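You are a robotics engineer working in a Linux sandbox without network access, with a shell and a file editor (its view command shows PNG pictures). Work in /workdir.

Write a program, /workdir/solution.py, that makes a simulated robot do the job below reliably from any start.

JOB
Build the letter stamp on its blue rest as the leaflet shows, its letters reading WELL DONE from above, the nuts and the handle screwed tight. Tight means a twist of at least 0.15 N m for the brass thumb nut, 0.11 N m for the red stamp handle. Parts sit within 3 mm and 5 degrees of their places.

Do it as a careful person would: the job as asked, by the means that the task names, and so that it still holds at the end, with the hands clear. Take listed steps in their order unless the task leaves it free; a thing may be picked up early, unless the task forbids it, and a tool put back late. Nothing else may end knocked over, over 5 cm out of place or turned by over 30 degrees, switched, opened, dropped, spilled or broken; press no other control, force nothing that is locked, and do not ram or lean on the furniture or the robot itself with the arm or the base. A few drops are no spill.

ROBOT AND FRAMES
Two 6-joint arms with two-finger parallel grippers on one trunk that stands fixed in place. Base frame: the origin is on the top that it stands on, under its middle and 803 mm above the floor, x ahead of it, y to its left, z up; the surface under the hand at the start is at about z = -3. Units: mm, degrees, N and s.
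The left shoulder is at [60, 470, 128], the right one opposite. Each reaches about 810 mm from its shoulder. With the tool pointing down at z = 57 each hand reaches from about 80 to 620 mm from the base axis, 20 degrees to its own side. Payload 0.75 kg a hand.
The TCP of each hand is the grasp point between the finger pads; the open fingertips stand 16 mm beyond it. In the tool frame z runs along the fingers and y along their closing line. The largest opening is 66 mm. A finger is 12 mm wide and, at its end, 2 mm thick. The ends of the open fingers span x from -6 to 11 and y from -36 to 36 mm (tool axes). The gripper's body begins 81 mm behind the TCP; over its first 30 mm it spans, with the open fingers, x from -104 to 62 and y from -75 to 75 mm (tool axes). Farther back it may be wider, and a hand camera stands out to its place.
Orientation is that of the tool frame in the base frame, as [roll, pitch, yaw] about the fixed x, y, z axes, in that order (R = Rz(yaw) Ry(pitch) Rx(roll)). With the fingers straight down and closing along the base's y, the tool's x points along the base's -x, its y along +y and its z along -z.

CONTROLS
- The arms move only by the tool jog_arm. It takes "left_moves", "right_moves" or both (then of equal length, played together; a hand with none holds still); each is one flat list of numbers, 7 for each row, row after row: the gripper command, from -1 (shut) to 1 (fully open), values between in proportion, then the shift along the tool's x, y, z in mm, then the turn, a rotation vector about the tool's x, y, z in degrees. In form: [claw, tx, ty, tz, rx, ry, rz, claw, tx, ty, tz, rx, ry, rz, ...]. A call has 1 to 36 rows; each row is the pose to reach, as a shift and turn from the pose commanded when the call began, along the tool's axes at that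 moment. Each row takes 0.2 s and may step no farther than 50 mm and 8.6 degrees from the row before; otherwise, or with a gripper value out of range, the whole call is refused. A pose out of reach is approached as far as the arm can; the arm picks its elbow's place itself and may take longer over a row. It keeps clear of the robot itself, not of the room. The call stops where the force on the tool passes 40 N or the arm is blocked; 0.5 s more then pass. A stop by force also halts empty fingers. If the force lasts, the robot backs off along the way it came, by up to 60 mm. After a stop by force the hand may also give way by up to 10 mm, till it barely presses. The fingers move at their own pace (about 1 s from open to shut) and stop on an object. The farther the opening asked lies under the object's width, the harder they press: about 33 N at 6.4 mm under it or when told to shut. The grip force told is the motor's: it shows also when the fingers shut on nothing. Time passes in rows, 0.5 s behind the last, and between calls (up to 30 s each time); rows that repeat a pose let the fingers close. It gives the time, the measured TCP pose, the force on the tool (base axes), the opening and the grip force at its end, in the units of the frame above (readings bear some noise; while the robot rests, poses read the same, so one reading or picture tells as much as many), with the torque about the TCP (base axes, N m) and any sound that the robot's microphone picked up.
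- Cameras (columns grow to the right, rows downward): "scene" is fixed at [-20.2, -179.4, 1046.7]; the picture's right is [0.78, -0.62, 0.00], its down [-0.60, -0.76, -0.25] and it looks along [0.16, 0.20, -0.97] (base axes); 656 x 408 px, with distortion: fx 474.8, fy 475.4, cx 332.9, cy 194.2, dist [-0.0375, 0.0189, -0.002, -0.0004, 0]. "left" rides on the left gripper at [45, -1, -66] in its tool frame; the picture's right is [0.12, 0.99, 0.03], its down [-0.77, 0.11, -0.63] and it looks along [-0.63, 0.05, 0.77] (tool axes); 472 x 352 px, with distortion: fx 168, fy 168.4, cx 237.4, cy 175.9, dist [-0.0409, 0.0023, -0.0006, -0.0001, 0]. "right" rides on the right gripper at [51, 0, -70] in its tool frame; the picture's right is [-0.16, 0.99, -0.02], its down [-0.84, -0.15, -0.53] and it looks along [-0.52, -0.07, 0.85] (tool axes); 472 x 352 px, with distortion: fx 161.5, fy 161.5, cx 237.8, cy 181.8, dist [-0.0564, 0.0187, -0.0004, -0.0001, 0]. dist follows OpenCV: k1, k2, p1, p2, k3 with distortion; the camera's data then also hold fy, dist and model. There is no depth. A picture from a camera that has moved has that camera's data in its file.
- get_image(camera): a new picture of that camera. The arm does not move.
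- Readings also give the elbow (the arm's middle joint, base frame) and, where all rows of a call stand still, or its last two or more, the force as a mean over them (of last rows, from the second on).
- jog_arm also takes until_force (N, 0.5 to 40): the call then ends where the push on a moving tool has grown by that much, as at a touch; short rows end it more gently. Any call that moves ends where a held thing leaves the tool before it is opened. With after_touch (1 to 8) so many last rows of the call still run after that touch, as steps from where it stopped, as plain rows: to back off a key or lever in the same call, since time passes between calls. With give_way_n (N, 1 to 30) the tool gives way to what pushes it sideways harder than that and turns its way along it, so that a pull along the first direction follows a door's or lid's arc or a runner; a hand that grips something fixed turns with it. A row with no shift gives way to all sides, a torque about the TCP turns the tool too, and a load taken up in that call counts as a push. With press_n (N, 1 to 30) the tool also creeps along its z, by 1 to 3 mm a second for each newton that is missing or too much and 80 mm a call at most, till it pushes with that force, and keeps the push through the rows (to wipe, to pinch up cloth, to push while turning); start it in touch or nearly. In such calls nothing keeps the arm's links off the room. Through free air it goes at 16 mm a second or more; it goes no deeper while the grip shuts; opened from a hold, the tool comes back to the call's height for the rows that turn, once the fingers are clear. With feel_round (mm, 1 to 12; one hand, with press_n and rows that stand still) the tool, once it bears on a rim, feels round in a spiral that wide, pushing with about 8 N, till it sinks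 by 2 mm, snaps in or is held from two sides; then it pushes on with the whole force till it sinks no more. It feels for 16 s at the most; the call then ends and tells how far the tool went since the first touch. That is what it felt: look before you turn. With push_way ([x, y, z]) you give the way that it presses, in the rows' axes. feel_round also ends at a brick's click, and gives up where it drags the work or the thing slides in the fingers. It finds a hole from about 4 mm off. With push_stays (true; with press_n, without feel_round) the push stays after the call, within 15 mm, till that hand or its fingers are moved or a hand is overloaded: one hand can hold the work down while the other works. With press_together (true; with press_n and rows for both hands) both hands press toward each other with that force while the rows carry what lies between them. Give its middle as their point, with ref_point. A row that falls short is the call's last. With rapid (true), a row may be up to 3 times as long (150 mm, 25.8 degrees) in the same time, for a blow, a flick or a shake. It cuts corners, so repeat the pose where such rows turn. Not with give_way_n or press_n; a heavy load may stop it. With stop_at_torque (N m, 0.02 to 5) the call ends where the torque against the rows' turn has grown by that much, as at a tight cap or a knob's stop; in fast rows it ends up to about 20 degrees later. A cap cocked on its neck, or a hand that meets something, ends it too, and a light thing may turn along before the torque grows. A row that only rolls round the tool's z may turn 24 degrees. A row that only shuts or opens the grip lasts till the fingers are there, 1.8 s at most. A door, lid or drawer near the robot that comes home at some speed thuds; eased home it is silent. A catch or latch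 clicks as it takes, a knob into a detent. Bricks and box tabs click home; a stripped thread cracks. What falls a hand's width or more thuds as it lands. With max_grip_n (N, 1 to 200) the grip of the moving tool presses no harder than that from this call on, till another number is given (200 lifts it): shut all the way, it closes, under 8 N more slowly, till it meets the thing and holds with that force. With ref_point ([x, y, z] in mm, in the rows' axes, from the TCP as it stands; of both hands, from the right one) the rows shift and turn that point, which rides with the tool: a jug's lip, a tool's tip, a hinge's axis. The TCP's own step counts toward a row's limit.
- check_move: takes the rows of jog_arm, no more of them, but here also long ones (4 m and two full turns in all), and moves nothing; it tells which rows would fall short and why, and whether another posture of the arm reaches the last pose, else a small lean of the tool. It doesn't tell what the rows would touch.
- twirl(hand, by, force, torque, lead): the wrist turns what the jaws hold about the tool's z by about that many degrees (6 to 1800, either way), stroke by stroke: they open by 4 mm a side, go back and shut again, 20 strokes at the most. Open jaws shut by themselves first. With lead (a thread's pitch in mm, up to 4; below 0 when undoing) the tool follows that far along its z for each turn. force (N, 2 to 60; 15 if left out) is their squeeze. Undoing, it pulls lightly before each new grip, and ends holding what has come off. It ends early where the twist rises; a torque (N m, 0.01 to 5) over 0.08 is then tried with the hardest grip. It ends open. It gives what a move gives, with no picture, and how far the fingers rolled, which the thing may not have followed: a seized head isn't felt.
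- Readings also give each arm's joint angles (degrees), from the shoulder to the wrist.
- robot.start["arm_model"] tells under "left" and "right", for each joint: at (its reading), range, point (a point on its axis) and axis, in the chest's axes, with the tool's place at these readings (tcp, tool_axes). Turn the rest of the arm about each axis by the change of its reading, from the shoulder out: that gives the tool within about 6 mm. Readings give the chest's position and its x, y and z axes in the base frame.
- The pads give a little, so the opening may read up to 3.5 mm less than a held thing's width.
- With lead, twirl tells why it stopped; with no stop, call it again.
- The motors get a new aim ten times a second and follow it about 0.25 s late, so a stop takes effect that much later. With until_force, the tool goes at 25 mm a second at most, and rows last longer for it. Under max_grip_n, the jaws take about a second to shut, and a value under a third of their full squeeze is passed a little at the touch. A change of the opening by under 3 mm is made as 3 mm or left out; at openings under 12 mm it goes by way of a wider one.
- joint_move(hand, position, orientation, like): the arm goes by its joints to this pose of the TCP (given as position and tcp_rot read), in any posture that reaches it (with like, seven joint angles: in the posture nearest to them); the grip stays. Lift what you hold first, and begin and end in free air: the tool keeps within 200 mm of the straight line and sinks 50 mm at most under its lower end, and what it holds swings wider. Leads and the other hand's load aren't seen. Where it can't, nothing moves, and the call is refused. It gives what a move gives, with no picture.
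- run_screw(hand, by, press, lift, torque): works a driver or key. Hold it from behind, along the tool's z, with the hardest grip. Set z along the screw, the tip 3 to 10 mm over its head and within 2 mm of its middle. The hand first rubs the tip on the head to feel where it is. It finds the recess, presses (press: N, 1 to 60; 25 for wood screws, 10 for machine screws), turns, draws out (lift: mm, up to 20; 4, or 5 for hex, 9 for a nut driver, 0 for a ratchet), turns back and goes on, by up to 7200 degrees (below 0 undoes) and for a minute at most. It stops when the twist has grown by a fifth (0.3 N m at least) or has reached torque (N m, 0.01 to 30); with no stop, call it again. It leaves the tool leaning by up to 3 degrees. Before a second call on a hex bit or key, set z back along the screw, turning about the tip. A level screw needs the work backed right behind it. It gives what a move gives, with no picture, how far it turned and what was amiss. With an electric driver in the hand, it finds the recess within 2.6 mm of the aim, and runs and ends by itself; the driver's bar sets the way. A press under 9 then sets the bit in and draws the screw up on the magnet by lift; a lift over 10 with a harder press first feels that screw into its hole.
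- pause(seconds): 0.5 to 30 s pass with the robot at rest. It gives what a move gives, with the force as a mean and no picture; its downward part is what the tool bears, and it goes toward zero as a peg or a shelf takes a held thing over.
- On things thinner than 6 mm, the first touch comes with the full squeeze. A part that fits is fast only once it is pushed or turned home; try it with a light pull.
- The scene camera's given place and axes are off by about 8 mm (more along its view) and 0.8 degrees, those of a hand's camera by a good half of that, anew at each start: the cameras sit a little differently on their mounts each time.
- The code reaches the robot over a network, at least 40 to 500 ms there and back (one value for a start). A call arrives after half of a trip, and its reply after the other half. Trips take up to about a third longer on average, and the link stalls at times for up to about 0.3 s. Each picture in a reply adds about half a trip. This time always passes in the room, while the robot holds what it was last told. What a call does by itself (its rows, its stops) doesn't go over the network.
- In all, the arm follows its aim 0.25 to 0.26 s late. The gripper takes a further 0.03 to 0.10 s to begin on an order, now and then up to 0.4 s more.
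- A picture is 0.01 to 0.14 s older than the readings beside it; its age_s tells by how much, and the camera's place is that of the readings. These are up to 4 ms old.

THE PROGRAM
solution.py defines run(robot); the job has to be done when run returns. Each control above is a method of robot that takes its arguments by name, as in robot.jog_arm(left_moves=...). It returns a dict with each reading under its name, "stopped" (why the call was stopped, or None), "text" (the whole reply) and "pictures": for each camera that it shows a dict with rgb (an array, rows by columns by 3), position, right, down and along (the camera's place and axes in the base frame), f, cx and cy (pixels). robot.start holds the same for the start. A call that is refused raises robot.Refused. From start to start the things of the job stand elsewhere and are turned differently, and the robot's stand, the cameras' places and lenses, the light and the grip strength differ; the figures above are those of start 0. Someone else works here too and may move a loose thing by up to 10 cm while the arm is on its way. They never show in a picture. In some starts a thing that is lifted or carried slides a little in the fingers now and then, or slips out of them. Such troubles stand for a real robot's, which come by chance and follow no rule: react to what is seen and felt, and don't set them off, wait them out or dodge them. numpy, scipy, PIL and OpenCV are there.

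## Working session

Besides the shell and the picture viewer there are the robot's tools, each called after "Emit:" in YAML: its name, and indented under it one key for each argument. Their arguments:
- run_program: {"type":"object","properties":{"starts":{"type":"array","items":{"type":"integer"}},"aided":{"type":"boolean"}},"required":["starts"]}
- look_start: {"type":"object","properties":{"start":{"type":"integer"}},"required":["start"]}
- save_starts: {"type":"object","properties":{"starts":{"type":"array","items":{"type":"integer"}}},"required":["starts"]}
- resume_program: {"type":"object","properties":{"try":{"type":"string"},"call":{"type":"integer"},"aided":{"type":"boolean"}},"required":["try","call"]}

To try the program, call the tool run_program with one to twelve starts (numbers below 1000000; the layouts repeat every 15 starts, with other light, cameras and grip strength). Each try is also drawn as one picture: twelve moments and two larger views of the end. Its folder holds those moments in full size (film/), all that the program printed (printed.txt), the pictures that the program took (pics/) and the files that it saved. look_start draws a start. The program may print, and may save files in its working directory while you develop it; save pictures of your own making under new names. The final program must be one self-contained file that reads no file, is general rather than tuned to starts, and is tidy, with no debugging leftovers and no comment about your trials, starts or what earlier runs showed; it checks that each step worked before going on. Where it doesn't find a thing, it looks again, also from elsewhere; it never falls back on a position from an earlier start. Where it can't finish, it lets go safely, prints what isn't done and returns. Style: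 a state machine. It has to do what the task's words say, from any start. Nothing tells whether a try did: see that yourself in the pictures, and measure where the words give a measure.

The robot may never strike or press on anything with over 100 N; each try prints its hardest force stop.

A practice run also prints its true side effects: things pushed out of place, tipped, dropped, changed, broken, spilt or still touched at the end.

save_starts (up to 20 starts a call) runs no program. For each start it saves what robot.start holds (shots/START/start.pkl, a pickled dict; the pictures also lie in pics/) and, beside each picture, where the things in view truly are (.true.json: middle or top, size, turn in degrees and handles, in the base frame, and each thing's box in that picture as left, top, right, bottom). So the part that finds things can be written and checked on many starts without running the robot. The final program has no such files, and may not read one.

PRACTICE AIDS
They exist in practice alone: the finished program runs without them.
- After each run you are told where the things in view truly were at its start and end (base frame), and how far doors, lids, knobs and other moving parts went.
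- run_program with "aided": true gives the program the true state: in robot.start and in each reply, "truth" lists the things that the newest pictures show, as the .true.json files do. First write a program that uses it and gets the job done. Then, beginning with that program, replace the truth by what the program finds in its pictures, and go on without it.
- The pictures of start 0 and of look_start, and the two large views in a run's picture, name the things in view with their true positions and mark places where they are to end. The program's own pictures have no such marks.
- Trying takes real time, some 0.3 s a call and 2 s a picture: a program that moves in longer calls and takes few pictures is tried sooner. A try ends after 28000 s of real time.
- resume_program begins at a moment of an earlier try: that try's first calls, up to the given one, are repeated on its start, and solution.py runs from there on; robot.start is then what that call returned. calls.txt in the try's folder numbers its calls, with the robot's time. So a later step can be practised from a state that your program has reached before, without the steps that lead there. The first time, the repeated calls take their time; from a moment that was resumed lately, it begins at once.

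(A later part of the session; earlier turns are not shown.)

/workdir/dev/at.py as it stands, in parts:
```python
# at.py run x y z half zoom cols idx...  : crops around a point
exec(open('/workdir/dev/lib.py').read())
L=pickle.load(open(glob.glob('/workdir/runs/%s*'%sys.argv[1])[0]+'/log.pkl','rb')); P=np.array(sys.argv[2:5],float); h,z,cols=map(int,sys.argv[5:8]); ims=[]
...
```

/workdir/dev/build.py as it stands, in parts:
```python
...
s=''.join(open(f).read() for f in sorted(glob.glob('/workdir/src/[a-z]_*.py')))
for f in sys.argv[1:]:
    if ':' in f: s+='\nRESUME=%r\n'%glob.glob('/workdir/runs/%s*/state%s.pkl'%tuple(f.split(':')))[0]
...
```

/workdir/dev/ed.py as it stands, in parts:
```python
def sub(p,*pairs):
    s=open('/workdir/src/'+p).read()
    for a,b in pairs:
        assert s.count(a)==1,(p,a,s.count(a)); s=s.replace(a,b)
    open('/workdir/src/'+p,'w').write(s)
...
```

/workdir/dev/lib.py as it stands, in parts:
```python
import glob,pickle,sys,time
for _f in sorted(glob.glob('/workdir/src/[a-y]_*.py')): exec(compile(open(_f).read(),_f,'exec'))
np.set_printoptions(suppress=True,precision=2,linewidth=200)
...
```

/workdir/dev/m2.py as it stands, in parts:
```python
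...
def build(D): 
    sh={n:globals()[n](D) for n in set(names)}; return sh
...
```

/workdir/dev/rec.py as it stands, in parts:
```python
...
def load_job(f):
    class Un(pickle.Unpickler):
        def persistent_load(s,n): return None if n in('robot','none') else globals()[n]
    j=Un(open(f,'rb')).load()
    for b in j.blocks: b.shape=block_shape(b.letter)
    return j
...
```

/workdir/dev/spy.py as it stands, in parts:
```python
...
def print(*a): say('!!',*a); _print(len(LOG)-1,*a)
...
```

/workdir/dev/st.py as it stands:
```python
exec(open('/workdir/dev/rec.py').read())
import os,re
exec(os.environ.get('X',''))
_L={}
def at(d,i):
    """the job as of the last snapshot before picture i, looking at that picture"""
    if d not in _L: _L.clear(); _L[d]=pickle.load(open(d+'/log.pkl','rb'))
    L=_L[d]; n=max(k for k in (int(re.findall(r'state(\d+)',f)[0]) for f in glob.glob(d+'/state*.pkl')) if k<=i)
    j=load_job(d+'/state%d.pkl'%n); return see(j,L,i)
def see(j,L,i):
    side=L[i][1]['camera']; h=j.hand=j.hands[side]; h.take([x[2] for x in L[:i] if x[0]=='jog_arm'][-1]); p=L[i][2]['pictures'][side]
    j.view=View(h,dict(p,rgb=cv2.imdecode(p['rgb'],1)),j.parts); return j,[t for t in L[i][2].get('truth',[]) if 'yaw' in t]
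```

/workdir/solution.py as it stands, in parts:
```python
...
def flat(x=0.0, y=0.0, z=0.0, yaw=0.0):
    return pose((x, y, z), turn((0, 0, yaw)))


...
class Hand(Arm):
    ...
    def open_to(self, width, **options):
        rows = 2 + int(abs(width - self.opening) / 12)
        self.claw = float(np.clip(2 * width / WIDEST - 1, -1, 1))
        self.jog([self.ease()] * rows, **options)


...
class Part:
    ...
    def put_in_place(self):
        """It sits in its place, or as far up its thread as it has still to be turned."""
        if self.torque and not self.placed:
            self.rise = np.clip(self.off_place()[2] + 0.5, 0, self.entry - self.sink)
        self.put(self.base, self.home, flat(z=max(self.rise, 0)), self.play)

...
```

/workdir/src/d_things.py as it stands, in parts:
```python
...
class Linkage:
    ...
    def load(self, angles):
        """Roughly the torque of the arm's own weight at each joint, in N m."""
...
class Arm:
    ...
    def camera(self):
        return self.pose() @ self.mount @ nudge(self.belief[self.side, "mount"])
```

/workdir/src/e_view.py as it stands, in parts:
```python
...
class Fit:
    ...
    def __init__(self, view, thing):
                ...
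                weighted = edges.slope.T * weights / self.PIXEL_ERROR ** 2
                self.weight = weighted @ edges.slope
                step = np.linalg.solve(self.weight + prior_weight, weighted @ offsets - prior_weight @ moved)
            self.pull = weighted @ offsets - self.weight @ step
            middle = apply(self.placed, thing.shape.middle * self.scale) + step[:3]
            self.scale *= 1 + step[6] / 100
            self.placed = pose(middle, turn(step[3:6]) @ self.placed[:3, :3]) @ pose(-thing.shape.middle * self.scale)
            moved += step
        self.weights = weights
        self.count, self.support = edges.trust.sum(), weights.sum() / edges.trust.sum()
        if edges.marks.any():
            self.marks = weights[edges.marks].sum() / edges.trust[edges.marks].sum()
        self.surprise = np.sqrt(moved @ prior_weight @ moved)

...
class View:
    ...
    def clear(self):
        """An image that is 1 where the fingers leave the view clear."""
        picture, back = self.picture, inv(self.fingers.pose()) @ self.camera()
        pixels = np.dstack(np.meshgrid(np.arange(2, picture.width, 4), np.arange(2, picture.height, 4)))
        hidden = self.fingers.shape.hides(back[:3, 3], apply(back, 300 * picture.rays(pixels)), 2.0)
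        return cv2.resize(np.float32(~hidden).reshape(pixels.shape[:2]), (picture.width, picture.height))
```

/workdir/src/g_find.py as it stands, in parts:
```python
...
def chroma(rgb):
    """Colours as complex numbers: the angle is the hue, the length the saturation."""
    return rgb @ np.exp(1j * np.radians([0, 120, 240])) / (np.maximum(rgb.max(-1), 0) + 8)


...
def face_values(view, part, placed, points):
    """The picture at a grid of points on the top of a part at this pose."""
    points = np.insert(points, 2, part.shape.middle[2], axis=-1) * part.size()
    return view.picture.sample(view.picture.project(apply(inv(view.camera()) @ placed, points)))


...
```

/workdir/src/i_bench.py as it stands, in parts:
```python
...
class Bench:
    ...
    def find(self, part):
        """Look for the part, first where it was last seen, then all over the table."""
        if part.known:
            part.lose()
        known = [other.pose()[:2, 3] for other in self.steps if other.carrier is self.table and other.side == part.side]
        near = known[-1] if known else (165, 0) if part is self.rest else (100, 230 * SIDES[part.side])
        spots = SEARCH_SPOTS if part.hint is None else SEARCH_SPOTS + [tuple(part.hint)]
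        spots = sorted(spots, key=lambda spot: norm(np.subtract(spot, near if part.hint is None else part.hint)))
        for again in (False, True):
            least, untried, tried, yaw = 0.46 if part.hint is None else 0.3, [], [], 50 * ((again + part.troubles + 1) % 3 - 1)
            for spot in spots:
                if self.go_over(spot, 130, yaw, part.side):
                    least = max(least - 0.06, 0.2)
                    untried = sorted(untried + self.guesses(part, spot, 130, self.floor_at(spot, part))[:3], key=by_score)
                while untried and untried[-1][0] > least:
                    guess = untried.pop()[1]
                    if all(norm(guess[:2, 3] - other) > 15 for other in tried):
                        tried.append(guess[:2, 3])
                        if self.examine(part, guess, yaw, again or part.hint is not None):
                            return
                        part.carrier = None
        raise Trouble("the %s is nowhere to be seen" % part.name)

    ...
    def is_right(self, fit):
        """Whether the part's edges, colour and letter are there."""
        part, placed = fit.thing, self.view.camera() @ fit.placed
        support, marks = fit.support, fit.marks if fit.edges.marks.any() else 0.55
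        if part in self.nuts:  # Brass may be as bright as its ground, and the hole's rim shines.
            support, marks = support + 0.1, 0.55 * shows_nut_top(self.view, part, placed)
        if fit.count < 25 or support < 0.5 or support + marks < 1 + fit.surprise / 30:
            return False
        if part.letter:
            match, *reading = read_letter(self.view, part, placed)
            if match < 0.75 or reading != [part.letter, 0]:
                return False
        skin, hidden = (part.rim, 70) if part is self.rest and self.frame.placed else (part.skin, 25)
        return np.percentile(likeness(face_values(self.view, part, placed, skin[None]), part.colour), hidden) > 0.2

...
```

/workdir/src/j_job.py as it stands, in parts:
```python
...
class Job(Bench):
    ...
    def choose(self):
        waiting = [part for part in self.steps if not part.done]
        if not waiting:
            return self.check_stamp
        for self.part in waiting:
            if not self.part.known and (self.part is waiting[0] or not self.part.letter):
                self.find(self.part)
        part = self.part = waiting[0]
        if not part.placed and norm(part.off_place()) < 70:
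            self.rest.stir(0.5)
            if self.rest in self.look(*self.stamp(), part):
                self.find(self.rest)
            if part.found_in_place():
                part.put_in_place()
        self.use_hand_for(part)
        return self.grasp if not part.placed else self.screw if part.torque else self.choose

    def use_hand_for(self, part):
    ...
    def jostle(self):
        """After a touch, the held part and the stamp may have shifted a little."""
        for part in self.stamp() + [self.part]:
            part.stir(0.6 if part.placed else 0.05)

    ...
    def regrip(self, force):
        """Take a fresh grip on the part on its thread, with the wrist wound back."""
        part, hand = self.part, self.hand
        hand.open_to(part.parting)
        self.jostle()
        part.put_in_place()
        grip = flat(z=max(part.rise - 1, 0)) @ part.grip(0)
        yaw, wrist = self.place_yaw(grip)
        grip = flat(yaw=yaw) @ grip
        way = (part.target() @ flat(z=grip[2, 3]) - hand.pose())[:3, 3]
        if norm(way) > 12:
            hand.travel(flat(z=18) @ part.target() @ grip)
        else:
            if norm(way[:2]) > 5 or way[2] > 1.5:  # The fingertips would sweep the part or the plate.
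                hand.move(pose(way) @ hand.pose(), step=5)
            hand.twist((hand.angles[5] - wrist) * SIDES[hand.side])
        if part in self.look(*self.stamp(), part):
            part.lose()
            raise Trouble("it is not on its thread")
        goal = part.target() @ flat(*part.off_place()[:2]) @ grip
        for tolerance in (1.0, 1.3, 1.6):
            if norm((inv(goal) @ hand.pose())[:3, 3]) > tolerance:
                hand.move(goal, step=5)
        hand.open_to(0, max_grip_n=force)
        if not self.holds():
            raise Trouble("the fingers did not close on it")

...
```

Emit:
run_program:
  starts: [65,68,72,73,64,66,71,23]
  aided: true

```text
start 65: the program ran to its end; ended at 1330 s after 653 calls; force stops 0; side effects: none; picture: runs/044_start65/film.png
truly, at the start (base frame, mm): blue stamp rest middle [157.0, -57.0, 8.0], turned -99.0 degrees; white letter frame middle [74.0, -257.0, 34.0], turned 90.0 degrees; red letter block middle [95.0, 230.0, 19.0], turned 89.0 degrees; yellow letter block middle [89.0, 110.0, 19.0], turned -9.0 degrees; green letter block middle [39.0, 113.0, 19.0], turned 87.0 degrees; green letter block middle [91.0, 150.0, 19.0], turned -88.0 degrees; blue letter block middle [43.0, 193.0, 19.0], turned -9.0 degrees; orange letter block middle [48.0, 273.0, 19.0], turned 175.0 degrees; purple letter block middle [93.0, 190.0, 19.0], turned 0.0 degrees; yellow letter block middle [98.0, 270.0, 19.0], turned 177.0 degrees; brown back plate middle [156.0, -267.0, 23.0], turned 100.0 degrees; brass thumb nut middle [-2.0, -199.0, 11.0], turned -157.0 degrees; brass thumb nut middle [-1.0, -319.0, 11.0], turned -112.0 degrees; red stamp handle middle [-2.0, -259.0, 27.0],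 turned -37.0 degrees; letter stamp leaflet middle [488.0, -52.0, 123.0], turned -84.0 degrees; blank white sheet middle [308.0, 299.0, -3.0], its own corners [[228.0, 399.0, -1.0], [240.0, 190.0, 0.0], [387.0, 198.0, -3.0], [376.0, 408.0, -3.0]], 100% lying open
truly, at the end (base frame, mm): blue stamp rest middle [156.0, -57.0, 8.0], turned -100.0 degrees; white letter frame middle [156.0, -57.0, 32.0], turned 80.0 degrees; red letter block middle [178.0, -29.0, 21.0], turned -100.0 degrees; yellow letter block middle [134.0, -85.0, 22.0], turned -100.0 degrees; green letter block middle [167.0, -91.0, 22.0], turned -100.0 degrees; green letter block middle [171.0, -70.0, 22.0], turned -101.0 degrees; blue letter block middle [145.0, -23.0, 21.0], turned -100.0 degrees; orange letter block middle [141.0, -44.0, 22.0], turned -102.0 degrees; purple letter block middle [137.0, -65.0, 22.0], turned -100.0 degrees; yellow letter block middle [175.0, -50.0, 22.0], turned -100.0 degrees; brown back plate middle [156.0, -56.0, 43.0], turned 80.0 degrees; brass thumb nut middle [146.0, -116.0, 50.0], turned 42.0 degrees; brass thumb nut middle [167.0, 2.0, 50.0], turned 87.0 degrees; red stamp handle middle [156.0, -56.0, 66.0], turned 66.0 degrees; blank white sheet middle [308.0, 299.0, -3.0], its own corners [[228.0, 399.0, -1.0], [240.0, 190.0, 0.0], [387.0, 198.0, -3.0], [376.0, 408.0, -3.0]], 100% lying open; stamped sheet middle [327.0, -375.0, -3.0], its own corners [[231.0, -267.0, -1.0], [222.0, -479.0, -3.0], [427.0, -485.0, 0.0], [430.0, -270.0, -3.0]], 100% lying open
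truly, parts that move: red ink pad lid turns from 0 (shut) to 178 (open) degrees: -0 at the start, -0 to -0 on the way, -0 at the end
63 frame: stopped in row 6 (right hand): the held thing left the tool; the commanded pose is now the measured one
653 The stamp is built.
calls 654 pics 185 (1837 139) real 2032 cpu 57

start 68: the program ran to its end; ended at 1314 s after 674 calls; force stops 0; side effects: none; picture: runs/044_start68/film.png
truly, at the start (base frame, mm): blue stamp rest middle [190.0, 16.0, 4.0], turned -70.0 degrees; white letter frame middle [69.0, -238.0, 28.0], turned 105.0 degrees; red letter block middle [16.0, 183.0, 14.0], turned 85.0 degrees; yellow letter block middle [75.0, 327.0, 14.0], turned -6.0 degrees; green letter block middle [72.0, 290.0, 14.0], turned 177.0 degrees; green letter block middle [62.0, 179.0, 14.0], turned -10.0 degrees; blue letter block middle [69.0, 253.0, 14.0], turned 85.0 degrees; orange letter block middle [65.0, 216.0, 14.0], turned -179.0 degrees; purple letter block middle [29.0, 331.0, 14.0], turned -2.0 degrees; yellow letter block middle [23.0, 257.0, 14.0], turned -9.0 degrees; brown back plate middle [141.0, -213.0, 18.0], turned 107.0 degrees; brass thumb nut middle [-3.0, -200.0, 7.0], turned 52.0 degrees; brass thumb nut middle [36.0, -317.0, 7.0], turned -167.0 degrees; red stamp handle middle [12.0, -254.0, 21.0], turned -16.0 degrees; letter stamp leaflet middle [501.0, -6.0, 124.0], turned -88.0 degrees; desk lamp middle [471.0, 595.0, 221.0], turned -89.0 degrees
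truly, at the end (base frame, mm): blue stamp rest middle [189.0, 15.0, 4.0], turned -72.0 degrees; white letter frame middle [189.0, 15.0, 27.0], turned 107.0 degrees; red letter block middle [195.0, 47.0, 17.0], turned -73.0 degrees; yellow letter block middle [201.0, 29.0, 17.0], turned -73.0 degrees; green letter block middle [212.0, -8.0, 17.0], turned -73.0 degrees; green letter block middle [207.0, 11.0, 17.0], turned -73.0 degrees; blue letter block middle [165.0, 38.0, 17.0], turned -73.0 degrees; orange letter block middle [171.0, 20.0, 17.0], turned 107.0 degrees; purple letter block middle [177.0, 1.0, 17.0], turned -73.0 degrees; yellow letter block middle [182.0, -17.0, 17.0], turned -73.0 degrees; brown back plate middle [188.0, 16.0, 36.0], turned 107.0 degrees; brass thumb nut middle [173.0, 68.0, 43.0], turned -128.0 degrees; brass thumb nut middle [205.0, -38.0, 43.0], turned -51.0 degrees; red stamp handle middle [188.0, 16.0, 57.0], turned -179.0 degrees; blank white sheet middle [285.0, 341.0, -6.0], its own corners [[204.0, 440.0, -4.0], [219.0, 231.0, -3.0], [366.0, 242.0, -6.0], [351.0, 451.0, -6.0]], 100% lying open; stamped sheet middle [316.0, -332.0, -6.0], its own corners [[218.0, -226.0, -4.0], [213.0, -438.0, -6.0], [418.0, -440.0, -3.0], [417.0, -225.0, -6.0]], 100% lying open
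truly, parts that move: red ink pad lid turns from 0 (shut) to 178 (open) degrees: -0 at the start, -0 to -0 on the way, -0 at the end
340 plate: stopped in row 7 (right hand): the held thing left the tool; the commanded pose is now the measured one
674 The stamp is built.
calls 675 pics 194 (1707 118) real 1888 cpu 62

start 72: the program ran to its end; ended at 1219 s after 590 calls; force stops 0; side effects: none; picture: runs/044_start72/film.png
truly, at the start (base frame, mm): blue stamp rest middle [195.0, -54.0, 10.0], turned -98.0 degrees; white letter frame middle [64.0, -262.0, 35.0], turned 104.0 degrees; red letter block middle [129.0, 203.0, 21.0], turned -80.0 degrees; yellow letter block middle [76.0, 276.0, 21.0], turned 95.0 degrees; green letter block middle [131.0, 165.0, 21.0], turned 94.0 degrees; green letter block middle [86.0, 124.0, 21.0], turned 10.0 degrees; blue letter block middle [126.0, 241.0, 21.0], turned 100.0 degrees; orange letter block middle [124.0, 279.0, 21.0], turned 94.0 degrees; purple letter block middle [81.0, 200.0, 21.0], turned 97.0 degrees; yellow letter block middle [133.0, 127.0, 21.0], turned 9.0 degrees; brown back plate middle [143.0, -259.0, 25.0], turned 99.0 degrees; brass thumb nut middle [-5.0, -213.0, 13.0], turned 0.0 degrees; brass thumb nut middle [11.0, -327.0, 13.0], turned -51.0 degrees; red stamp handle middle [3.0, -270.0, 28.0], turned 87.0 degrees; blank white sheet middle [332.0, 292.0, 0.0], its own corners [[262.0, 399.0, 2.0], [255.0, 189.0, 3.0], [403.0, 185.0, 0.0], [410.0, 395.0, 0.0]], 100% lying open; red ink pad lid middle [509.0, 266.0, 12.0], turned to -0.0 degrees (shut 0.0, open 178.0)
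truly, at the end (base frame, mm): blue stamp rest middle [194.0, -55.0, 10.0], turned -98.0 degrees; white letter frame middle [194.0, -54.0, 33.0], turned 81.0 degrees; red letter block middle [215.0, -28.0, 23.0], turned -99.0 degrees; yellow letter block middle [212.0, -47.0, 23.0], turned -98.0 degrees; green letter block middle [209.0, -67.0, 23.0], turned -99.0 degrees; green letter block middle [206.0, -87.0, 23.0], turned -98.0 degrees; blue letter block middle [183.0, -23.0, 23.0], turned -99.0 degrees; orange letter block middle [180.0, -42.0, 23.0], turned 81.0 degrees; purple letter block middle [177.0, -62.0, 23.0], turned 82.0 degrees; yellow letter block middle [174.0, -82.0, 23.0], turned -99.0 degrees; brown back plate middle [194.0, -53.0, 44.0], turned 81.0 degrees; brass thumb nut middle [186.0, -111.0, 51.0], turned 104.0 degrees; brass thumb nut middle [203.0, 2.0, 50.0], turned 99.0 degrees; red stamp handle middle [194.0, -53.0, 65.0], turned -7.0 degrees; blank white sheet middle [332.0, 292.0, 0.0], its own corners [[262.0, 399.0, 2.0], [255.0, 189.0, 3.0], [403.0, 185.0, 0.0], [410.0, 395.0, 0.0]], 100% lying open; stamped sheet middle [294.0, -381.0, 0.0], its own corners [[208.0, -265.0, 2.0], [181.0, -476.0, 0.0], [385.0, -499.0, 3.0], [406.0, -285.0, 0.0]], 100% lying open
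truly, parts that move: red ink pad lid turns from 0 (shut) to 178 (open) degrees: -0 at the start, -0 to -0 on the way, -0 at the end
590 The stamp is built.
calls 591 pics 161 (1732 129) real 1914 cpu 51

start 73: the program ran to its end; ended at 1144 s after 585 calls; force stops 0; side effects: none; picture: runs/044_start73/film.png
truly, at the start (base frame, mm): blue stamp rest middle [202.0, -59.0, 2.0], turned -103.0 degrees; white letter frame middle [58.0, -262.0, 28.0], turned 81.0 degrees; red letter block middle [146.0, 236.0, 12.0], turned -6.0 degrees; yellow letter block middle [106.0, 285.0, 12.0], turned 78.0 degrees; green letter block middle [129.0, 159.0, 12.0], turned -107.0 degrees; green letter block middle [89.0, 208.0, 12.0], turned 174.0 degrees; blue letter block middle [137.0, 197.0, 12.0], turned -19.0 degrees; orange letter block middle [72.0, 131.0, 12.0], turned 78.0 degrees; purple letter block middle [154.0, 275.0, 12.0], turned -103.0 degrees; yellow letter block middle [121.0, 120.0, 12.0], turned 164.0 degrees; brown back plate middle [144.0, -272.0, 17.0], turned 92.0 degrees; brass thumb nut middle [5.0, -191.0, 5.0], turned 68.0 degrees; brass thumb nut middle [-3.0, -309.0, 5.0], turned -102.0 degrees; red stamp handle middle [1.0, -250.0, 20.0], turned 171.0 degrees; letter stamp leaflet middle [512.0, -9.0, 116.0], turned -99.0 degrees; blank white sheet middle [307.0, 285.0, -9.0], its own corners [[232.0, 389.0, -7.0], [234.0, 179.0, -6.0], [382.0, 181.0, -9.0], [380.0, 391.0, -9.0]], 100% lying open
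truly, at the end (base frame, mm): blue stamp rest middle [202.0, -60.0, 2.0], turned -103.0 degrees; white letter frame middle [201.0, -60.0, 26.0], turned 76.0 degrees; red letter block middle [225.0, -34.0, 15.0], turned -104.0 degrees; yellow letter block middle [221.0, -54.0, 15.0], turned -104.0 degrees; green letter block middle [210.0, -95.0, 15.0], turned -104.0 degrees; green letter block middle [216.0, -74.0, 15.0], turned -104.0 degrees; blue letter block middle [193.0, -26.0, 15.0], turned -104.0 degrees; orange letter block middle [188.0, -46.0, 15.0], turned 75.0 degrees; purple letter block middle [183.0, -66.0, 15.0], turned -104.0 degrees; yellow letter block middle [178.0, -86.0, 15.0], turned -103.0 degrees; brown back plate middle [201.0, -59.0, 36.0], turned 76.0 degrees; brass thumb nut middle [187.0, -118.0, 44.0], turned 124.0 degrees; brass thumb nut middle [216.0, -2.0, 43.0], turned -80.0 degrees; red stamp handle middle [201.0, -59.0, 59.0], turned 73.0 degrees; blank white sheet middle [307.0, 285.0, -9.0], its own corners [[232.0, 389.0, -7.0], [234.0, 179.0, -6.0], [382.0, 181.0, -9.0], [380.0, 391.0, -9.0]], 100% lying open; stamped sheet middle [296.0, -389.0, -9.0], its own corners [[205.0, -277.0, -7.0], [187.0, -488.0, -9.0], [391.0, -503.0, -6.0], [404.0, -289.0, -9.0]], 100% lying open
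585 The stamp is built.
calls 586 pics 165 (1525 118) real 1694 cpu 50

start 64: the program ran to its end; ended at 1166 s after 667 calls; force stops 0; side effects: none; picture: runs/044_start64/film.png
truly, at the start (base frame, mm): blue stamp rest middle [143.0, 28.0, 1.0], turned -103.0 degrees; white letter frame middle [89.0, -247.0, 26.0], turned 100.0 degrees; red letter block middle [84.0, 323.0, 11.0], turned -93.0 degrees; yellow letter block middle [40.0, 245.0, 11.0], turned 0.0 degrees; green letter block middle [92.0, 171.0, 11.0], turned -179.0 degrees; green letter block middle [86.0, 285.0, 11.0], turned 93.0 degrees; blue letter block middle [88.0, 247.0, 11.0], turned -3.0 degrees; orange letter block middle [37.0, 321.0, 11.0], turned -173.0 degrees; purple letter block middle [90.0, 209.0, 11.0], turned 96.0 degrees; yellow letter block middle [44.0, 169.0, 11.0], turned -85.0 degrees; brown back plate middle [183.0, -229.0, 16.0], turned -88.0 degrees; brass thumb nut middle [12.0, -223.0, 4.0], turned 142.0 degrees; brass thumb nut middle [32.0, -316.0, 4.0], turned -5.0 degrees; red stamp handle middle [34.0, -265.0, 19.0], turned -174.0 degrees; cream stamp middle [389.0, -520.0, 10.0], turned 104.0 degrees; cream stamp cap middle [389.0, -520.0, -4.0], turned 104.0 degrees
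truly, at the end (base frame, mm): blue stamp rest middle [142.0, 24.0, 1.0], turned -105.0 degrees; white letter frame middle [142.0, 24.0, 24.0], turned 75.0 degrees; red letter block middle [165.0, 49.0, 14.0], turned -105.0 degrees; yellow letter block middle [119.0, 0.0, 14.0], turned -105.0 degrees; green letter block middle [150.0, -9.0, 14.0], turned -106.0 degrees; green letter block middle [155.0, 11.0, 14.0], turned -105.0 degrees; blue letter block middle [134.0, 57.0, 14.0], turned -105.0 degrees; orange letter block middle [129.0, 38.0, 14.0], turned 75.0 degrees; purple letter block middle [124.0, 19.0, 14.0], turned 75.0 degrees; yellow letter block middle [160.0, 30.0, 14.0], turned -105.0 degrees; brown back plate middle [142.0, 25.0, 35.0], turned -105.0 degrees; brass thumb nut middle [157.0, 79.0, 41.0], turned 85.0 degrees; brass thumb nut middle [127.0, -31.0, 42.0], turned -123.0 degrees; red stamp handle middle [142.0, 25.0, 56.0], turned 80.0 degrees; blank white sheet middle [289.0, 328.0, -9.0], its own corners [[205.0, 426.0, -7.0], [225.0, 217.0, -6.0], [372.0, 231.0, -9.0], [352.0, 440.0, -9.0]], 100% lying open; stamped sheet middle [335.0, -344.0, -9.0], its own corners [[234.0, -240.0, -7.0], [235.0, -453.0, -9.0], [439.0, -450.0, -6.0], [434.0, -235.0, -9.0]], 100% lying open
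truly, parts that move: red ink pad lid turns from 0 (shut) to 178 (open) degrees: -0 at the start, -0 to -0 on the way, -0 at the end
328 nut: it is not on its thread
667 The stamp is built.
calls 668 pics 177 (1729 91) real 1872 cpu 53

start 66: the program ran to its end; ended at 1070 s after 602 calls; force stops 0; side effects: none; picture: runs/044_start66/film.png
truly, at the start (base frame, mm): blue stamp rest middle [185.0, -26.0, 5.0], turned -104.0 degrees; white letter frame middle [86.0, -262.0, 29.0], turned 94.0 degrees; red letter block middle [83.0, 224.0, 15.0], turned -65.0 degrees; yellow letter block middle [112.0, 154.0, 15.0], turned 23.0 degrees; green letter block middle [54.0, 171.0, 15.0], turned 115.0 degrees; green letter block middle [26.0, 241.0, 15.0], turned 112.0 degrees; blue letter block middle [126.0, 120.0, 15.0], turned 117.0 degrees; orange letter block middle [98.0, 189.0, 15.0], turned 28.0 degrees; purple letter block middle [83.0, 102.0, 15.0], turned 118.0 degrees; yellow letter block middle [69.0, 258.0, 15.0], turned -63.0 degrees; brown back plate middle [163.0, -263.0, 19.0], turned -84.0 degrees; brass thumb nut middle [31.0, -216.0, 8.0], turned -120.0 degrees; brass thumb nut middle [37.0, -327.0, 8.0], turned 102.0 degrees; red stamp handle middle [30.0, -258.0, 22.0], turned -129.0 degrees; letter stamp leaflet middle [492.0, -29.0, 117.0], turned -93.0 degrees; red ink pad lid middle [467.0, 297.0, 5.0], turned to -0.0 degrees (shut 0.0, open 178.0)
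truly, at the end (base frame, mm): blue stamp rest middle [185.0, -28.0, 5.0], turned -106.0 degrees; white letter frame middle [185.0, -28.0, 28.0], turned 74.0 degrees; red letter block middle [208.0, -4.0, 18.0], turned -106.0 degrees; yellow letter block middle [161.0, -52.0, 18.0], turned -105.0 degrees; green letter block middle [198.0, -42.0, 18.0], turned -106.0 degrees; green letter block middle [192.0, -60.0, 18.0], turned -106.0 degrees; blue letter block middle [177.0, 4.0, 18.0], turned -106.0 degrees; orange letter block middle [172.0, -15.0, 18.0], turned 74.0 degrees; purple letter block middle [166.0, -33.0, 18.0], turned 74.0 degrees; yellow letter block middle [203.0, -23.0, 18.0], turned -106.0 degrees; brown back plate middle [184.0, -27.0, 38.0], turned -106.0 degrees; brass thumb nut middle [200.0, 26.0, 44.0], turned 138.0 degrees; brass thumb nut middle [169.0, -82.0, 45.0], turned -62.0 degrees; red stamp handle middle [184.0, -27.0, 59.0], turned -44.0 degrees; blank white sheet middle [280.0, 322.0, -5.0], its own corners [[198.0, 421.0, -3.0], [215.0, 212.0, -2.0], [362.0, 224.0, -6.0], [345.0, 433.0, -6.0]], 100% lying open; stamped sheet middle [316.0, -350.0, -5.0], its own corners [[217.0, -245.0, -3.0], [215.0, -457.0, -6.0], [419.0, -458.0, -2.0], [417.0, -243.0, -6.0]], 100% lying open
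truly, parts that move: red ink pad lid turns from 0 (shut) to 178 (open) degrees: -0 at the start, -0 to -0 on the way, -0 at the end
602 The stamp is built.
calls 603 pics 167 (1501 93) real 1649 cpu 54

start 71: the program ran to its end; ended at 1214 s after 612 calls; force stops 0; side effects: none; picture: runs/044_start71/film.png
truly, at the start (base frame, mm): blue stamp rest middle [161.0, -4.0, 5.0], turned -84.0 degrees; white letter frame middle [85.0, -243.0, 30.0], turned 79.0 degrees; red letter block middle [80.0, 196.0, 15.0], turned -105.0 degrees; yellow letter block middle [92.0, 270.0, 15.0], turned -15.0 degrees; green letter block middle [27.0, 166.0, 15.0], turned 74.0 degrees; green letter block middle [52.0, 315.0, 15.0], turned -7.0 degrees; blue letter block middle [99.0, 307.0, 15.0], turned -106.0 degrees; orange letter block middle [40.0, 241.0, 15.0], turned -5.0 degrees; purple letter block middle [73.0, 159.0, 15.0], turned -7.0 degrees; yellow letter block middle [86.0, 233.0, 15.0], turned 80.0 degrees; brown back plate middle [173.0, -262.0, 19.0], turned 83.0 degrees; brass thumb nut middle [37.0, -176.0, 8.0], turned 41.0 degrees; brass thumb nut middle [26.0, -275.0, 8.0], turned -29.0 degrees; red stamp handle middle [26.0, -232.0, 23.0], turned 6.0 degrees; cream stamp middle [453.0, -513.0, 14.0], turned 99.0 degrees; cream stamp cap middle [453.0, -513.0, 0.0], turned 99.0 degrees
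truly, at the end (base frame, mm): blue stamp rest middle [161.0, -5.0, 5.0], turned -86.0 degrees; white letter frame middle [161.0, -5.0, 28.0], turned 94.0 degrees; red letter block middle [175.0, 26.0, 18.0], turned -86.0 degrees; yellow letter block middle [147.0, -35.0, 18.0], turned -86.0 degrees; green letter block middle [179.0, -33.0, 18.0], turned -86.0 degrees; green letter block middle [178.0, -14.0, 18.0], turned -86.0 degrees; blue letter block middle [143.0, 23.0, 18.0], turned -86.0 degrees; orange letter block middle [144.0, 4.0, 18.0], turned 94.0 degrees; purple letter block middle [145.0, -16.0, 18.0], turned -87.0 degrees; yellow letter block middle [176.0, 6.0, 18.0], turned -86.0 degrees; brown back plate middle [160.0, -4.0, 38.0], turned 94.0 degrees; brass thumb nut middle [165.0, -61.0, 45.0], turned -164.0 degrees; brass thumb nut middle [157.0, 52.0, 44.0], turned -151.0 degrees; red stamp handle middle [160.0, -4.0, 59.0], turned -172.0 degrees; blank white sheet middle [299.0, 353.0, -5.0], its own corners [[217.0, 451.0, -3.0], [234.0, 242.0, -2.0], [381.0, 254.0, -5.0], [365.0, 463.0, -5.0]], 100% lying open; stamped sheet middle [335.0, -320.0, -5.0], its own corners [[237.0, -215.0, -3.0], [234.0, -427.0, -5.0], [438.0, -427.0, -2.0], [436.0, -212.0, -5.0]], 100% lying open
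truly, parts that move: violet ink pad lid turns from 0 (shut) to 178 (open) degrees: -0 at the start, -0 to -0 on the way, -0 at the end; red ink pad lid turns from 0 (shut) to 178 (open) degrees: -0 at the start, -0 to -0 on the way, -0 at the end
612 The stamp is built.
calls 613 pics 167 (1697 115) real 1863 cpu 51

start 23: the program ran to its end; ended at 1598 s after 881 calls; force stops 0; side effects: none; picture: runs/044_start23/film.png
truly, at the start (base frame, mm): blue stamp rest middle [190.0, 16.0, 4.0], turned -70.0 degrees; white letter frame middle [69.0, -238.0, 28.0], turned 105.0 degrees; red letter block middle [16.0, 183.0, 14.0], turned 85.0 degrees; yellow letter block middle [75.0, 327.0, 14.0], turned -6.0 degrees; green letter block middle [72.0, 290.0, 14.0], turned 177.0 degrees; green letter block middle [62.0, 179.0, 14.0], turned -10.0 degrees; blue letter block middle [69.0, 253.0, 14.0], turned 85.0 degrees; orange letter block middle [65.0, 216.0, 14.0], turned -179.0 degrees; purple letter block middle [29.0, 331.0, 14.0], turned -2.0 degrees; yellow letter block middle [23.0, 257.0, 14.0], turned -9.0 degrees; brown back plate middle [141.0, -213.0, 18.0], turned 107.0 degrees; brass thumb nut middle [-3.0, -200.0, 7.0], turned 52.0 degrees; brass thumb nut middle [36.0, -317.0, 7.0], turned -167.0 degrees; red stamp handle middle [12.0, -254.0, 21.0], turned -16.0 degrees; letter stamp leaflet middle [501.0, -6.0, 124.0], turned -88.0 degrees; desk lamp middle [471.0, 595.0, 221.0], turned -89.0 degrees
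truly, at the end (base frame, mm): blue stamp rest middle [190.0, 15.0, 4.0], turned -71.0 degrees; white letter frame middle [190.0, 15.0, 27.0], turned 108.0 degrees; red letter block middle [196.0, 47.0, 17.0], turned -72.0 degrees; yellow letter block middle [202.0, 29.0, 17.0], turned -72.0 degrees; green letter block middle [208.0, 10.0, 17.0], turned -72.0 degrees; green letter block middle [214.0, -8.0, 17.0], turned -72.0 degrees; blue letter block middle [166.0, 37.0, 17.0], turned -72.0 degrees; orange letter block middle [172.0, 19.0, 17.0], turned 108.0 degrees; purple letter block middle [178.0, 1.0, 17.0], turned -72.0 degrees; yellow letter block middle [185.0, -18.0, 17.0], turned -72.0 degrees; brown back plate middle [189.0, 15.0, 36.0], turned 108.0 degrees; brass thumb nut middle [173.0, 68.0, 43.0], turned -132.0 degrees; brass thumb nut middle [207.0, -38.0, 43.0], turned -31.0 degrees; red stamp handle middle [189.0, 16.0, 57.0], turned 178.0 degrees; blank white sheet middle [285.0, 341.0, -6.0], its own corners [[204.0, 440.0, -4.0], [219.0, 231.0, -3.0], [366.0, 242.0, -6.0], [351.0, 451.0, -6.0]], 100% lying open; stamped sheet middle [316.0, -332.0, -6.0], its own corners [[218.0, -226.0, -4.0], [213.0, -438.0, -6.0], [418.0, -440.0, -3.0], [417.0, -225.0, -6.0]], 100% lying open
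truly, parts that move: red ink pad lid turns from 0 (shut) to 178 (open) degrees: -0 at the start, -0 to -0 on the way, -0 at the end
283 letter N: the letter N is nowhere to be seen
337 letter N: the letter N is nowhere to be seen
391 letter N: the letter N is nowhere to be seen
445 letter N: the letter N is nowhere to be seen
881 The stamp is built.
calls 882 pics 293 (1927 156) real 2180 cpu 96
```

```bash
cd /workdir && grep -n -A40 "FIND letter N" runs/044_start23/say.txt | grep " N:" | cut -c1-200 | head -30; echo; grep -n -B16 -A12 "not on its thread" runs/044_start64/say.txt | cut -c1-230
```

```text
581- look 486 | guess 0.15@29,332 0.03@16,332 0.02@18,344 N:85/0.82/0.4
605- look 504 | guess 0.21@289,139 0.00@312,132 0.00@313,151 N:72/0.78/1.9
608- look 507 N:79/0.85/2.9
613- look 509 N:97/0.75/2.3
615- look 511 N:97/0.72/1.4
620- look 515 N:85/0.82/1.5 re:159/0.73/3.2 fr:150/0.71/2.8m0.5 hand (-2.7 0.1 -30.4) 0.1 off (-0.0 -0.6 49.1)
623- look 517 N:85/0.79/1.5 re:109/0.77/3.2 fr:105/0.79/3.4 hand (-2.8 0.1 -30.3) 0.1 off (-0.1 -0.3 20.5)
627- look 521 N:78/0.70/1.6 re:104/0.79/2.2 fr:103/0.77/0.9 hand (-2.8 0.0 -30.2) 0.2 off (-0.3 -0.2 9.8)
630- look 523 N:67/0.79/2.0 re:95/0.75/3.0 fr:91/0.71/1.2m0.4 hand (-2.8 0.1 -30.3) 0.1 off (0.3 -0.3 0.3)
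634- look 526 re:187/0.61/6.2 re:187/0.62/4.5 fr:162/0.79/3.1 N:82/0.92/3.3 off (0.3 -0.3 0.3)

421- look 313 nu:53/0.90/0.7 re:192/0.55/2.7 re:193/0.74/2.0 st:155/0.73/2.1 pl:113/0.78/2.8 hand (-3.7 -0.0 -19.7) 0.0 off (0.5 0.6 42.8) fz (0.2 -0.0 -0.1)
422-SEAT nut t=572 s=0.986
423-  go 314 r (151 80 69) err (0.4 0.0 -0.5) 0.1 F (-0 1 1) j7 -151
424- look 315 nu:52/0.91/0.6 re:159/0.71/1.9 st:140/0.77/1.6 pl:104/0.78/2.0m0.5 hand (-3.7 -0.0 -19.7) 0.0 off (-0.1 -0.0 14.3) fz (0.2 0.0 -0.1)
425-  go 316 r (150 79 66) err (0.1 -0.6 -0.3) 0.3 F (1 10 -0) j7 -150
426-  go 317 r (150 80 65) err (-0.7 0.1 -0.1) 0.1 F (-1 -7 -1) j7 -151
427-  go 318 r (151 79 63) err (0.3 -0.5 -1.7) 0.2 F (-0 2 -2) j7 -151
428-  go 319 r (151 81 62) err (0.3 0.7 3.3) 0.3 F (0 3 12) j7 -151
429- look 320 nu:52/0.92/0.7 re:157/0.69/2.3 st:142/0.64/1.3 pl:98/0.82/0.9 hand (-3.6 0.0 -19.7) 0.1 off (0.2 -1.0 6.8) fz (0.2 0.0 -0.1)
430-  twist 322 318 j7 167.5 M 0.03 lag 0.4 w 20.9 F (0 4 -1) (-0.2 -4.4 25.6)
431- look 323 nu:53/0.82/1.0 re:150/0.76/1.6 st:143/0.60/2.0 st:144/0.60/2.4 pl:104/0.79/1.9 hand (-3.6 0.0 -19.6) 0.1 off (0.3 -0.4 5.8) fz (0.2 -0.1 -0.0)
432-SCREW nut t=590 s=0.986
433-  claw 324 37 36.9 0.0
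434-  go 325 r (154 82 57) err (0.6 -1.5 1.0) 0.2 F (-1 -7 -0) j7 168
435-  twist 327 -321 j7 -153.1 M -0.01 lag -0.3 w 36.9 F (1 5 0) (1.8 -1.2 22.7)
436- look 328 re:142/0.67/2.2 st:147/0.73/1.5 nu:66/0.83/6.1 nu:66/0.83/6.1 pl:125/0.75/0.8 MISSING ['nut'] off (0.0 -0.0 1.7) fz (0.1 -0.1 -0.0)
437:!! nut: it is not on its thread
438-RECOVER nut t=597 s=0.986
439-  claw 329 37 36.9 0.1
440-  go 330 r (156 81 104) err (0.9 -1.0 -4.5) 0.2 F (-1 -6 -1) j7 -153
441-SNAP 330
442-FIND nut
443-  go 332 r (160 75 133) err (0.2 -0.1 2.7) 0.4 F (-0 0 -1) j7 32
444- look 333 | guess 0.33@155,86 0.16@54,137 0.12@104,139
445-  go 334 r (164 89 96) err (1.2 0.4 0.8) 0.6 F (-2 -7 1) j7 32
446- look 335 | guess 0.35@155,87 0.10@167,80 0.06@176,76 nu:56/0.74/2.4
447-  go 336 r (149 87 93) err (0.6 -1.0 -1.8) 0.2 F (0 6 -0) j7 -22
448- look 337 off (-0.1 -0.2 5.3)
449- look 338 nu:60/0.77/2.1 off (0.4 -0.1 6.6)
```

```bash
cd /workdir && grep -n -A14 "FIND letter N" runs/044_start23/say.txt | grep "look" | head -8 | cut -c1-200; sed -n 574,606p runs/044_start23/say.txt | cut -c1-150 | grep -v "  go"; for f in runs/04[124]*/say.txt; do echo $f $(grep -o "guess 0\.[0-9]*@[^|]* \([WELDON]\):" $f | awk '{printf "%s%s ", $NF, substr($2,1,4)}'); done | cut -c6-; python dev/show2.py 044_start23 2 1 0 0 472 352 484r 486r
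```

```text
313- look 234 | guess 0.20@29,329 0.13@23,329 0.12@16,329
315- look 236 | guess 0.12@27,329 0.08@-114,100 0.08@-114,101
317- look 238 | guess 0.08@55,100 0.08@55,101 0.08@55,101
319- look 240 | guess 0.08@140,100 0.08@140,101 0.08@140,101
321- look 242 | guess 0.08@-4,-129 0.08@-4,-129 0.08@-4,-128
323- look 244 | guess 0.08@35,-129 0.08@35,-129 0.08@35,-128
325- look 246 | guess 0.08@85,-129 0.08@85,-129 0.08@85,-128
371- look 288 | guess 0.16@30,330 0.08@-29,100 0.08@-29,101
 look 480 | guess 0.08@55,216 0.08@55,217 0.08@55,218
 look 482 | guess 0.08@140,220 0.08@140,221 0.08@140,221
 look 484 | guess 0.08@-4,-12 0.08@-4,-12 0.08@-4,-11
 look 486 | guess 0.15@29,332 0.03@16,332 0.02@18,344 N:85/0.82/0.4
 look 488 fi:60/0.60/0.5 fi:60/0.60/0.6
 look 489 N:111/0.74/2.3
FOUND letter N (28.9 332.2 2.2) -1 tilt 0
GRASP letter N t=870 s=0.960
  grip yaw -90 lean 7 cramped 0
 look 491 N:80/0.82/1.7
 look 493 N:84/0.75/1.5
  claw 494 0 15.6 33.2
SET_DOWN letter N t=882 s=0.960
  claw 497 31 31.6 0.1
SNAP 498
FIND letter N
 look 500 | guess 0.16@289,139 0.08@160,10 0.08@160,11
 look 502 | guess 0.23@289,143 0.08@140,100 0.08@140,101
 look 504 | guess 0.21@289,139 0.00@312,132 0.00@313,151 N:72/0.78/1.9
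041_start60/say.txt W:0.50 E:0.59 L:0.44 L:0.45 D:0.52 O:0.43 N:0.46 E:0.60
041_start61/say.txt W:0.59 E:0.53 L:0.37 L:0.38 D:0.47 O:0.68 N:0.60 E:0.55
041_start62/say.txt W:0.44 E:0.54 L:0.58 L:0.52 D:0.64 O:0.33 N:0.48 E:0.55
041_start63/say.txt W:0.38 E:0.51 L:0.64 L:0.60 D:0.59 O:0.65 N:0.56 E:0.42
042_start65/say.txt W:0.72 E:0.62 L:0.62 L:0.61 D:0.54 O:0.67 N:0.39 E:0.56
042_start67/say.txt W:0.44 E:0.66 L:0.50 L:0.61 D:0.45 O:0.45 N:0.42 E:0.64
042_start68/say.txt W:0.68 E:0.50 E:0.51 L:0.38 L:0.43 D:0.51 O:0.64 N:0.34 N:0.35 E:0.47
042_start69/say.txt W:0.57 E:0.74 L:0.43 L:0.45 D:0.46 O:0.52 N:0.49 E:0.67
042_start70/say.txt W:0.54 E:0.58 L:0.43 L:0.49 D:0.50 O:0.62 N:0.51 E:0.45
042_start72/say.txt W:0.55 E:0.64 L:0.42 L:0.46 L:0.70 L:0.52
042_start73/say.txt W:0.54 E:0.55 L:0.41 L:0.44 L:0.59 L:0.54
042_start74/say.txt W:0.40 E:0.56 L:0.46 L:0.44 D:0.53 O:0.55 N:0.51 E:0.48
044_start23/say.txt W:0.52 E:0.53 E:0.61 L:0.34 L:0.39 D:0.48 O:0.56 N:0.15 N:0.21 E:0.49
044_start64/say.txt W:0.65 E:0.73 L:0.51 L:0.53 D:0.49 O:0.54 O:0.53 N:0.44 E:0.71
044_start65/say.txt W:0.74 E:0.62 L:0.59 L:0.59 D:0.53 O:0.65 N:0.38 E:0.56
044_start66/say.txt W:0.51 E:0.73 L:0.43 L:0.41 D:0.63 O:0.54 N:0.57 E:0.60
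044_start68/say.txt W:0.69 E:0.53 E:0.52 L:0.48 L:0.37 D:0.48 O:0.61 N:0.30 N:0.33 E:0.47
044_start71/say.txt W:0.63 E:0.47 L:0.48 L:0.45 L:0.44 D:0.53 O:0.63 N:0.47 E:0.45
044_start72/say.txt W:0.52 E:0.67 L:0.48 L:0.47 D:0.47 O:0.51 N:0.50 E:0.51
044_start73/say.txt W:0.54 E:0.56 L:0.39 L:0.44 D:0.60 O:0.55 N:0.42 E:0.57
```

View /workdir/v/a.png

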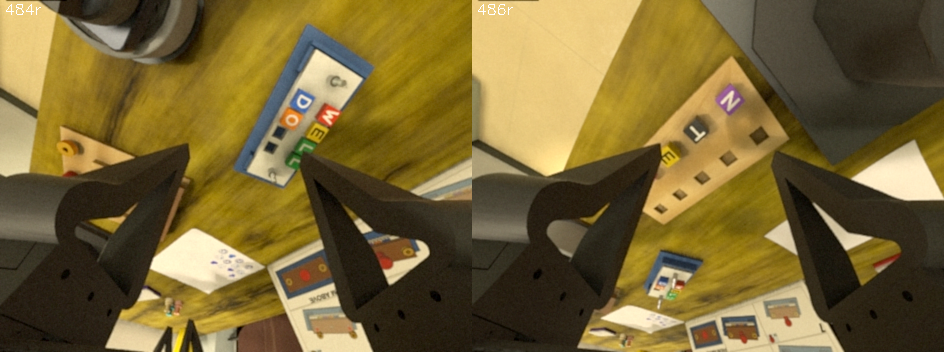

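```bash
cd /workdir && export OMP_NUM_THREADS=1 && cat > dev/n8.py <<'E'
exec(open('/workdir/dev/st.py').read())
import collections
C=collections.defaultdict(list)
for d in sorted(glob.glob('/workdir/runs/04[0124]*')+glob.glob('/workdir/runs/039*')):
    EV=pickle.load(open(d+'/trace.pkl','rb')); L=pickle.load(open(d+'/log.pkl','rb')); j=load_job(sorted(glob.glob(d+'/state*.pkl'))[0])
    for e in EV:
        if e[0]=='look': i=e[2]
        if e[0]=='found':
            see(j,L,i); p=j.parts[e[1]]; v=face_values(j.view,p,j.view.camera()@e[2],p.skin[None])[0]
            cl=j.view.clear(); fing=np.median(j.view.picture.rgb[cv2.erode(np.uint8(cl<.1),np.ones((15,15)))>0],axis=0)
            m=np.median(v,axis=0); C[p.name].append((chroma(m),chroma(m/(fing+3)*(fing+3).mean()),d[-2:]))
for k,v in C.items():
    for n in (0,1):
        c=np.array([x[n] for x in v]); m=c.mean(); o=c*np.exp(-1j*np.angle(m))
        print(k if not n else '    wb',len(c),'hue %.0f sat %.2f | along %.2f..%.2f across %.2f..%.2f sd %.3f'%(np.degrees(np.angle(m)),abs(m),o.real.min(),o.real.max(),o.imag.min(),o.imag.max(),o.imag.std()),v[o.imag.argmax()][2])
E
python dev/n8.py
```

```text
rest 32 hue -150 sat 0.34 | along 0.28..0.39 across -0.05..0.06 sd 0.032 68
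    wb 32 hue -136 sat 0.52 | along 0.46..0.59 across -0.04..0.04 sd 0.019 65
frame 26 hue 52 sat 0.18 | along 0.11..0.27 across -0.06..0.06 sd 0.034 56
    wb 26 hue -131 sat 0.15 | along 0.08..0.21 across -0.03..0.03 sd 0.015 74
plate 26 hue 28 sat 0.47 | along 0.38..0.56 across -0.06..0.06 sd 0.035 72
    wb 26 hue 19 sat 0.30 | along 0.21..0.36 across -0.09..0.06 sd 0.038 63
nut 56 hue 42 sat 0.68 | along 0.59..0.77 across -0.07..0.07 sd 0.038 61
    wb 56 hue 45 sat 0.62 | along 0.50..0.76 across -0.06..0.06 sd 0.031 51
handle 25 hue 5 sat 0.75 | along 0.67..0.82 across -0.08..0.08 sd 0.046 72
    wb 25 hue 1 sat 0.69 | along 0.62..0.78 across -0.11..0.13 sd 0.067 72
letter W 26 hue 8 sat 0.69 | along 0.60..0.77 across -0.10..0.08 sd 0.037 62
    wb 26 hue 1 sat 0.61 | along 0.51..0.67 across -0.11..0.09 sd 0.043 23
letter E 50 hue 50 sat 0.74 | along 0.65..0.83 across -0.06..0.10 sd 0.038 62
    wb 50 hue 54 sat 0.69 | along 0.57..0.83 across -0.06..0.09 sd 0.029 23
letter L 54 hue 116 sat 0.55 | along 0.49..0.59 across -0.07..0.08 sd 0.038 73
    wb 54 hue 133 sat 0.50 | along 0.44..0.55 across -0.09..0.10 sd 0.048 62
letter D 22 hue -142 sat 0.50 | along 0.42..0.56 across -0.04..0.05 sd 0.022 71
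    wb 22 hue -134 sat 0.65 | along 0.58..0.70 across -0.04..0.03 sd 0.022 62
letter O 24 hue 28 sat 0.70 | along 0.61..0.77 across -0.06..0.09 sd 0.034 62
    wb 24 hue 28 sat 0.63 | along 0.52..0.71 across -0.07..0.07 sd 0.036 23
letter N 26 hue -70 sat 0.38 | along 0.31..0.45 across -0.13..0.13 sd 0.052 23
    wb 26 hue -101 sat 0.51 | along 0.44..0.56 across -0.05..0.04 sd 0.024 68
```

```bash
cd /workdir && python - <<'E'
exec(open('/workdir/dev/ed.py').read())
sub('i_bench.py',("least = max(least - 0.06, 0.2)","least = max(least - 0.08, 0.11)"),("0.46 if part.hint is None else 0.3,","0.46 if part.hint is None else 0.32,"),("part.colour), hidden) > 0.2","part.colour), hidden) > 0.12"))
sub('j_job.py',('''        hand.open_to(part.parting)
        self.jostle()
        part.put_in_place()
        grip = flat(z=max''','''        part.put_in_place()
        hand.open_to(part.parting)
        self.jostle()
        grip = flat(z=max'''))
sub('e_view.py',("        self.weights = weights\n",""))
s=open('/workdir/dev/build.py').read()
s=s.replace("for f in sys.argv[1:]:","if sys.argv[1:]: s=s.replace('        self.count, self.support = edges.trust.sum()','        self.weights = weights\\n        self.count, self.support = edges.trust.sum()')\nfor f in sys.argv[1:]:")
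open('/workdir/dev/build.py','w').write(s)
s=open('/workdir/dev/lib.py').read()
s=s.replace("open(_f).read()","open(_f).read().replace('        self.count, self.support = edges.trust.sum()','        self.weights = weights; self.count, self.support = edges.trust.sum()')")
open('/workdir/dev/lib.py','w').write(s)
E
python dev/build.py && cp -r src dev/src_045 && cp solution.py dev/clean_045.py && python -m pyflakes solution.py 2>&1 | head
```

```text
1888 lines
python3.13: No module named pyflakes
```

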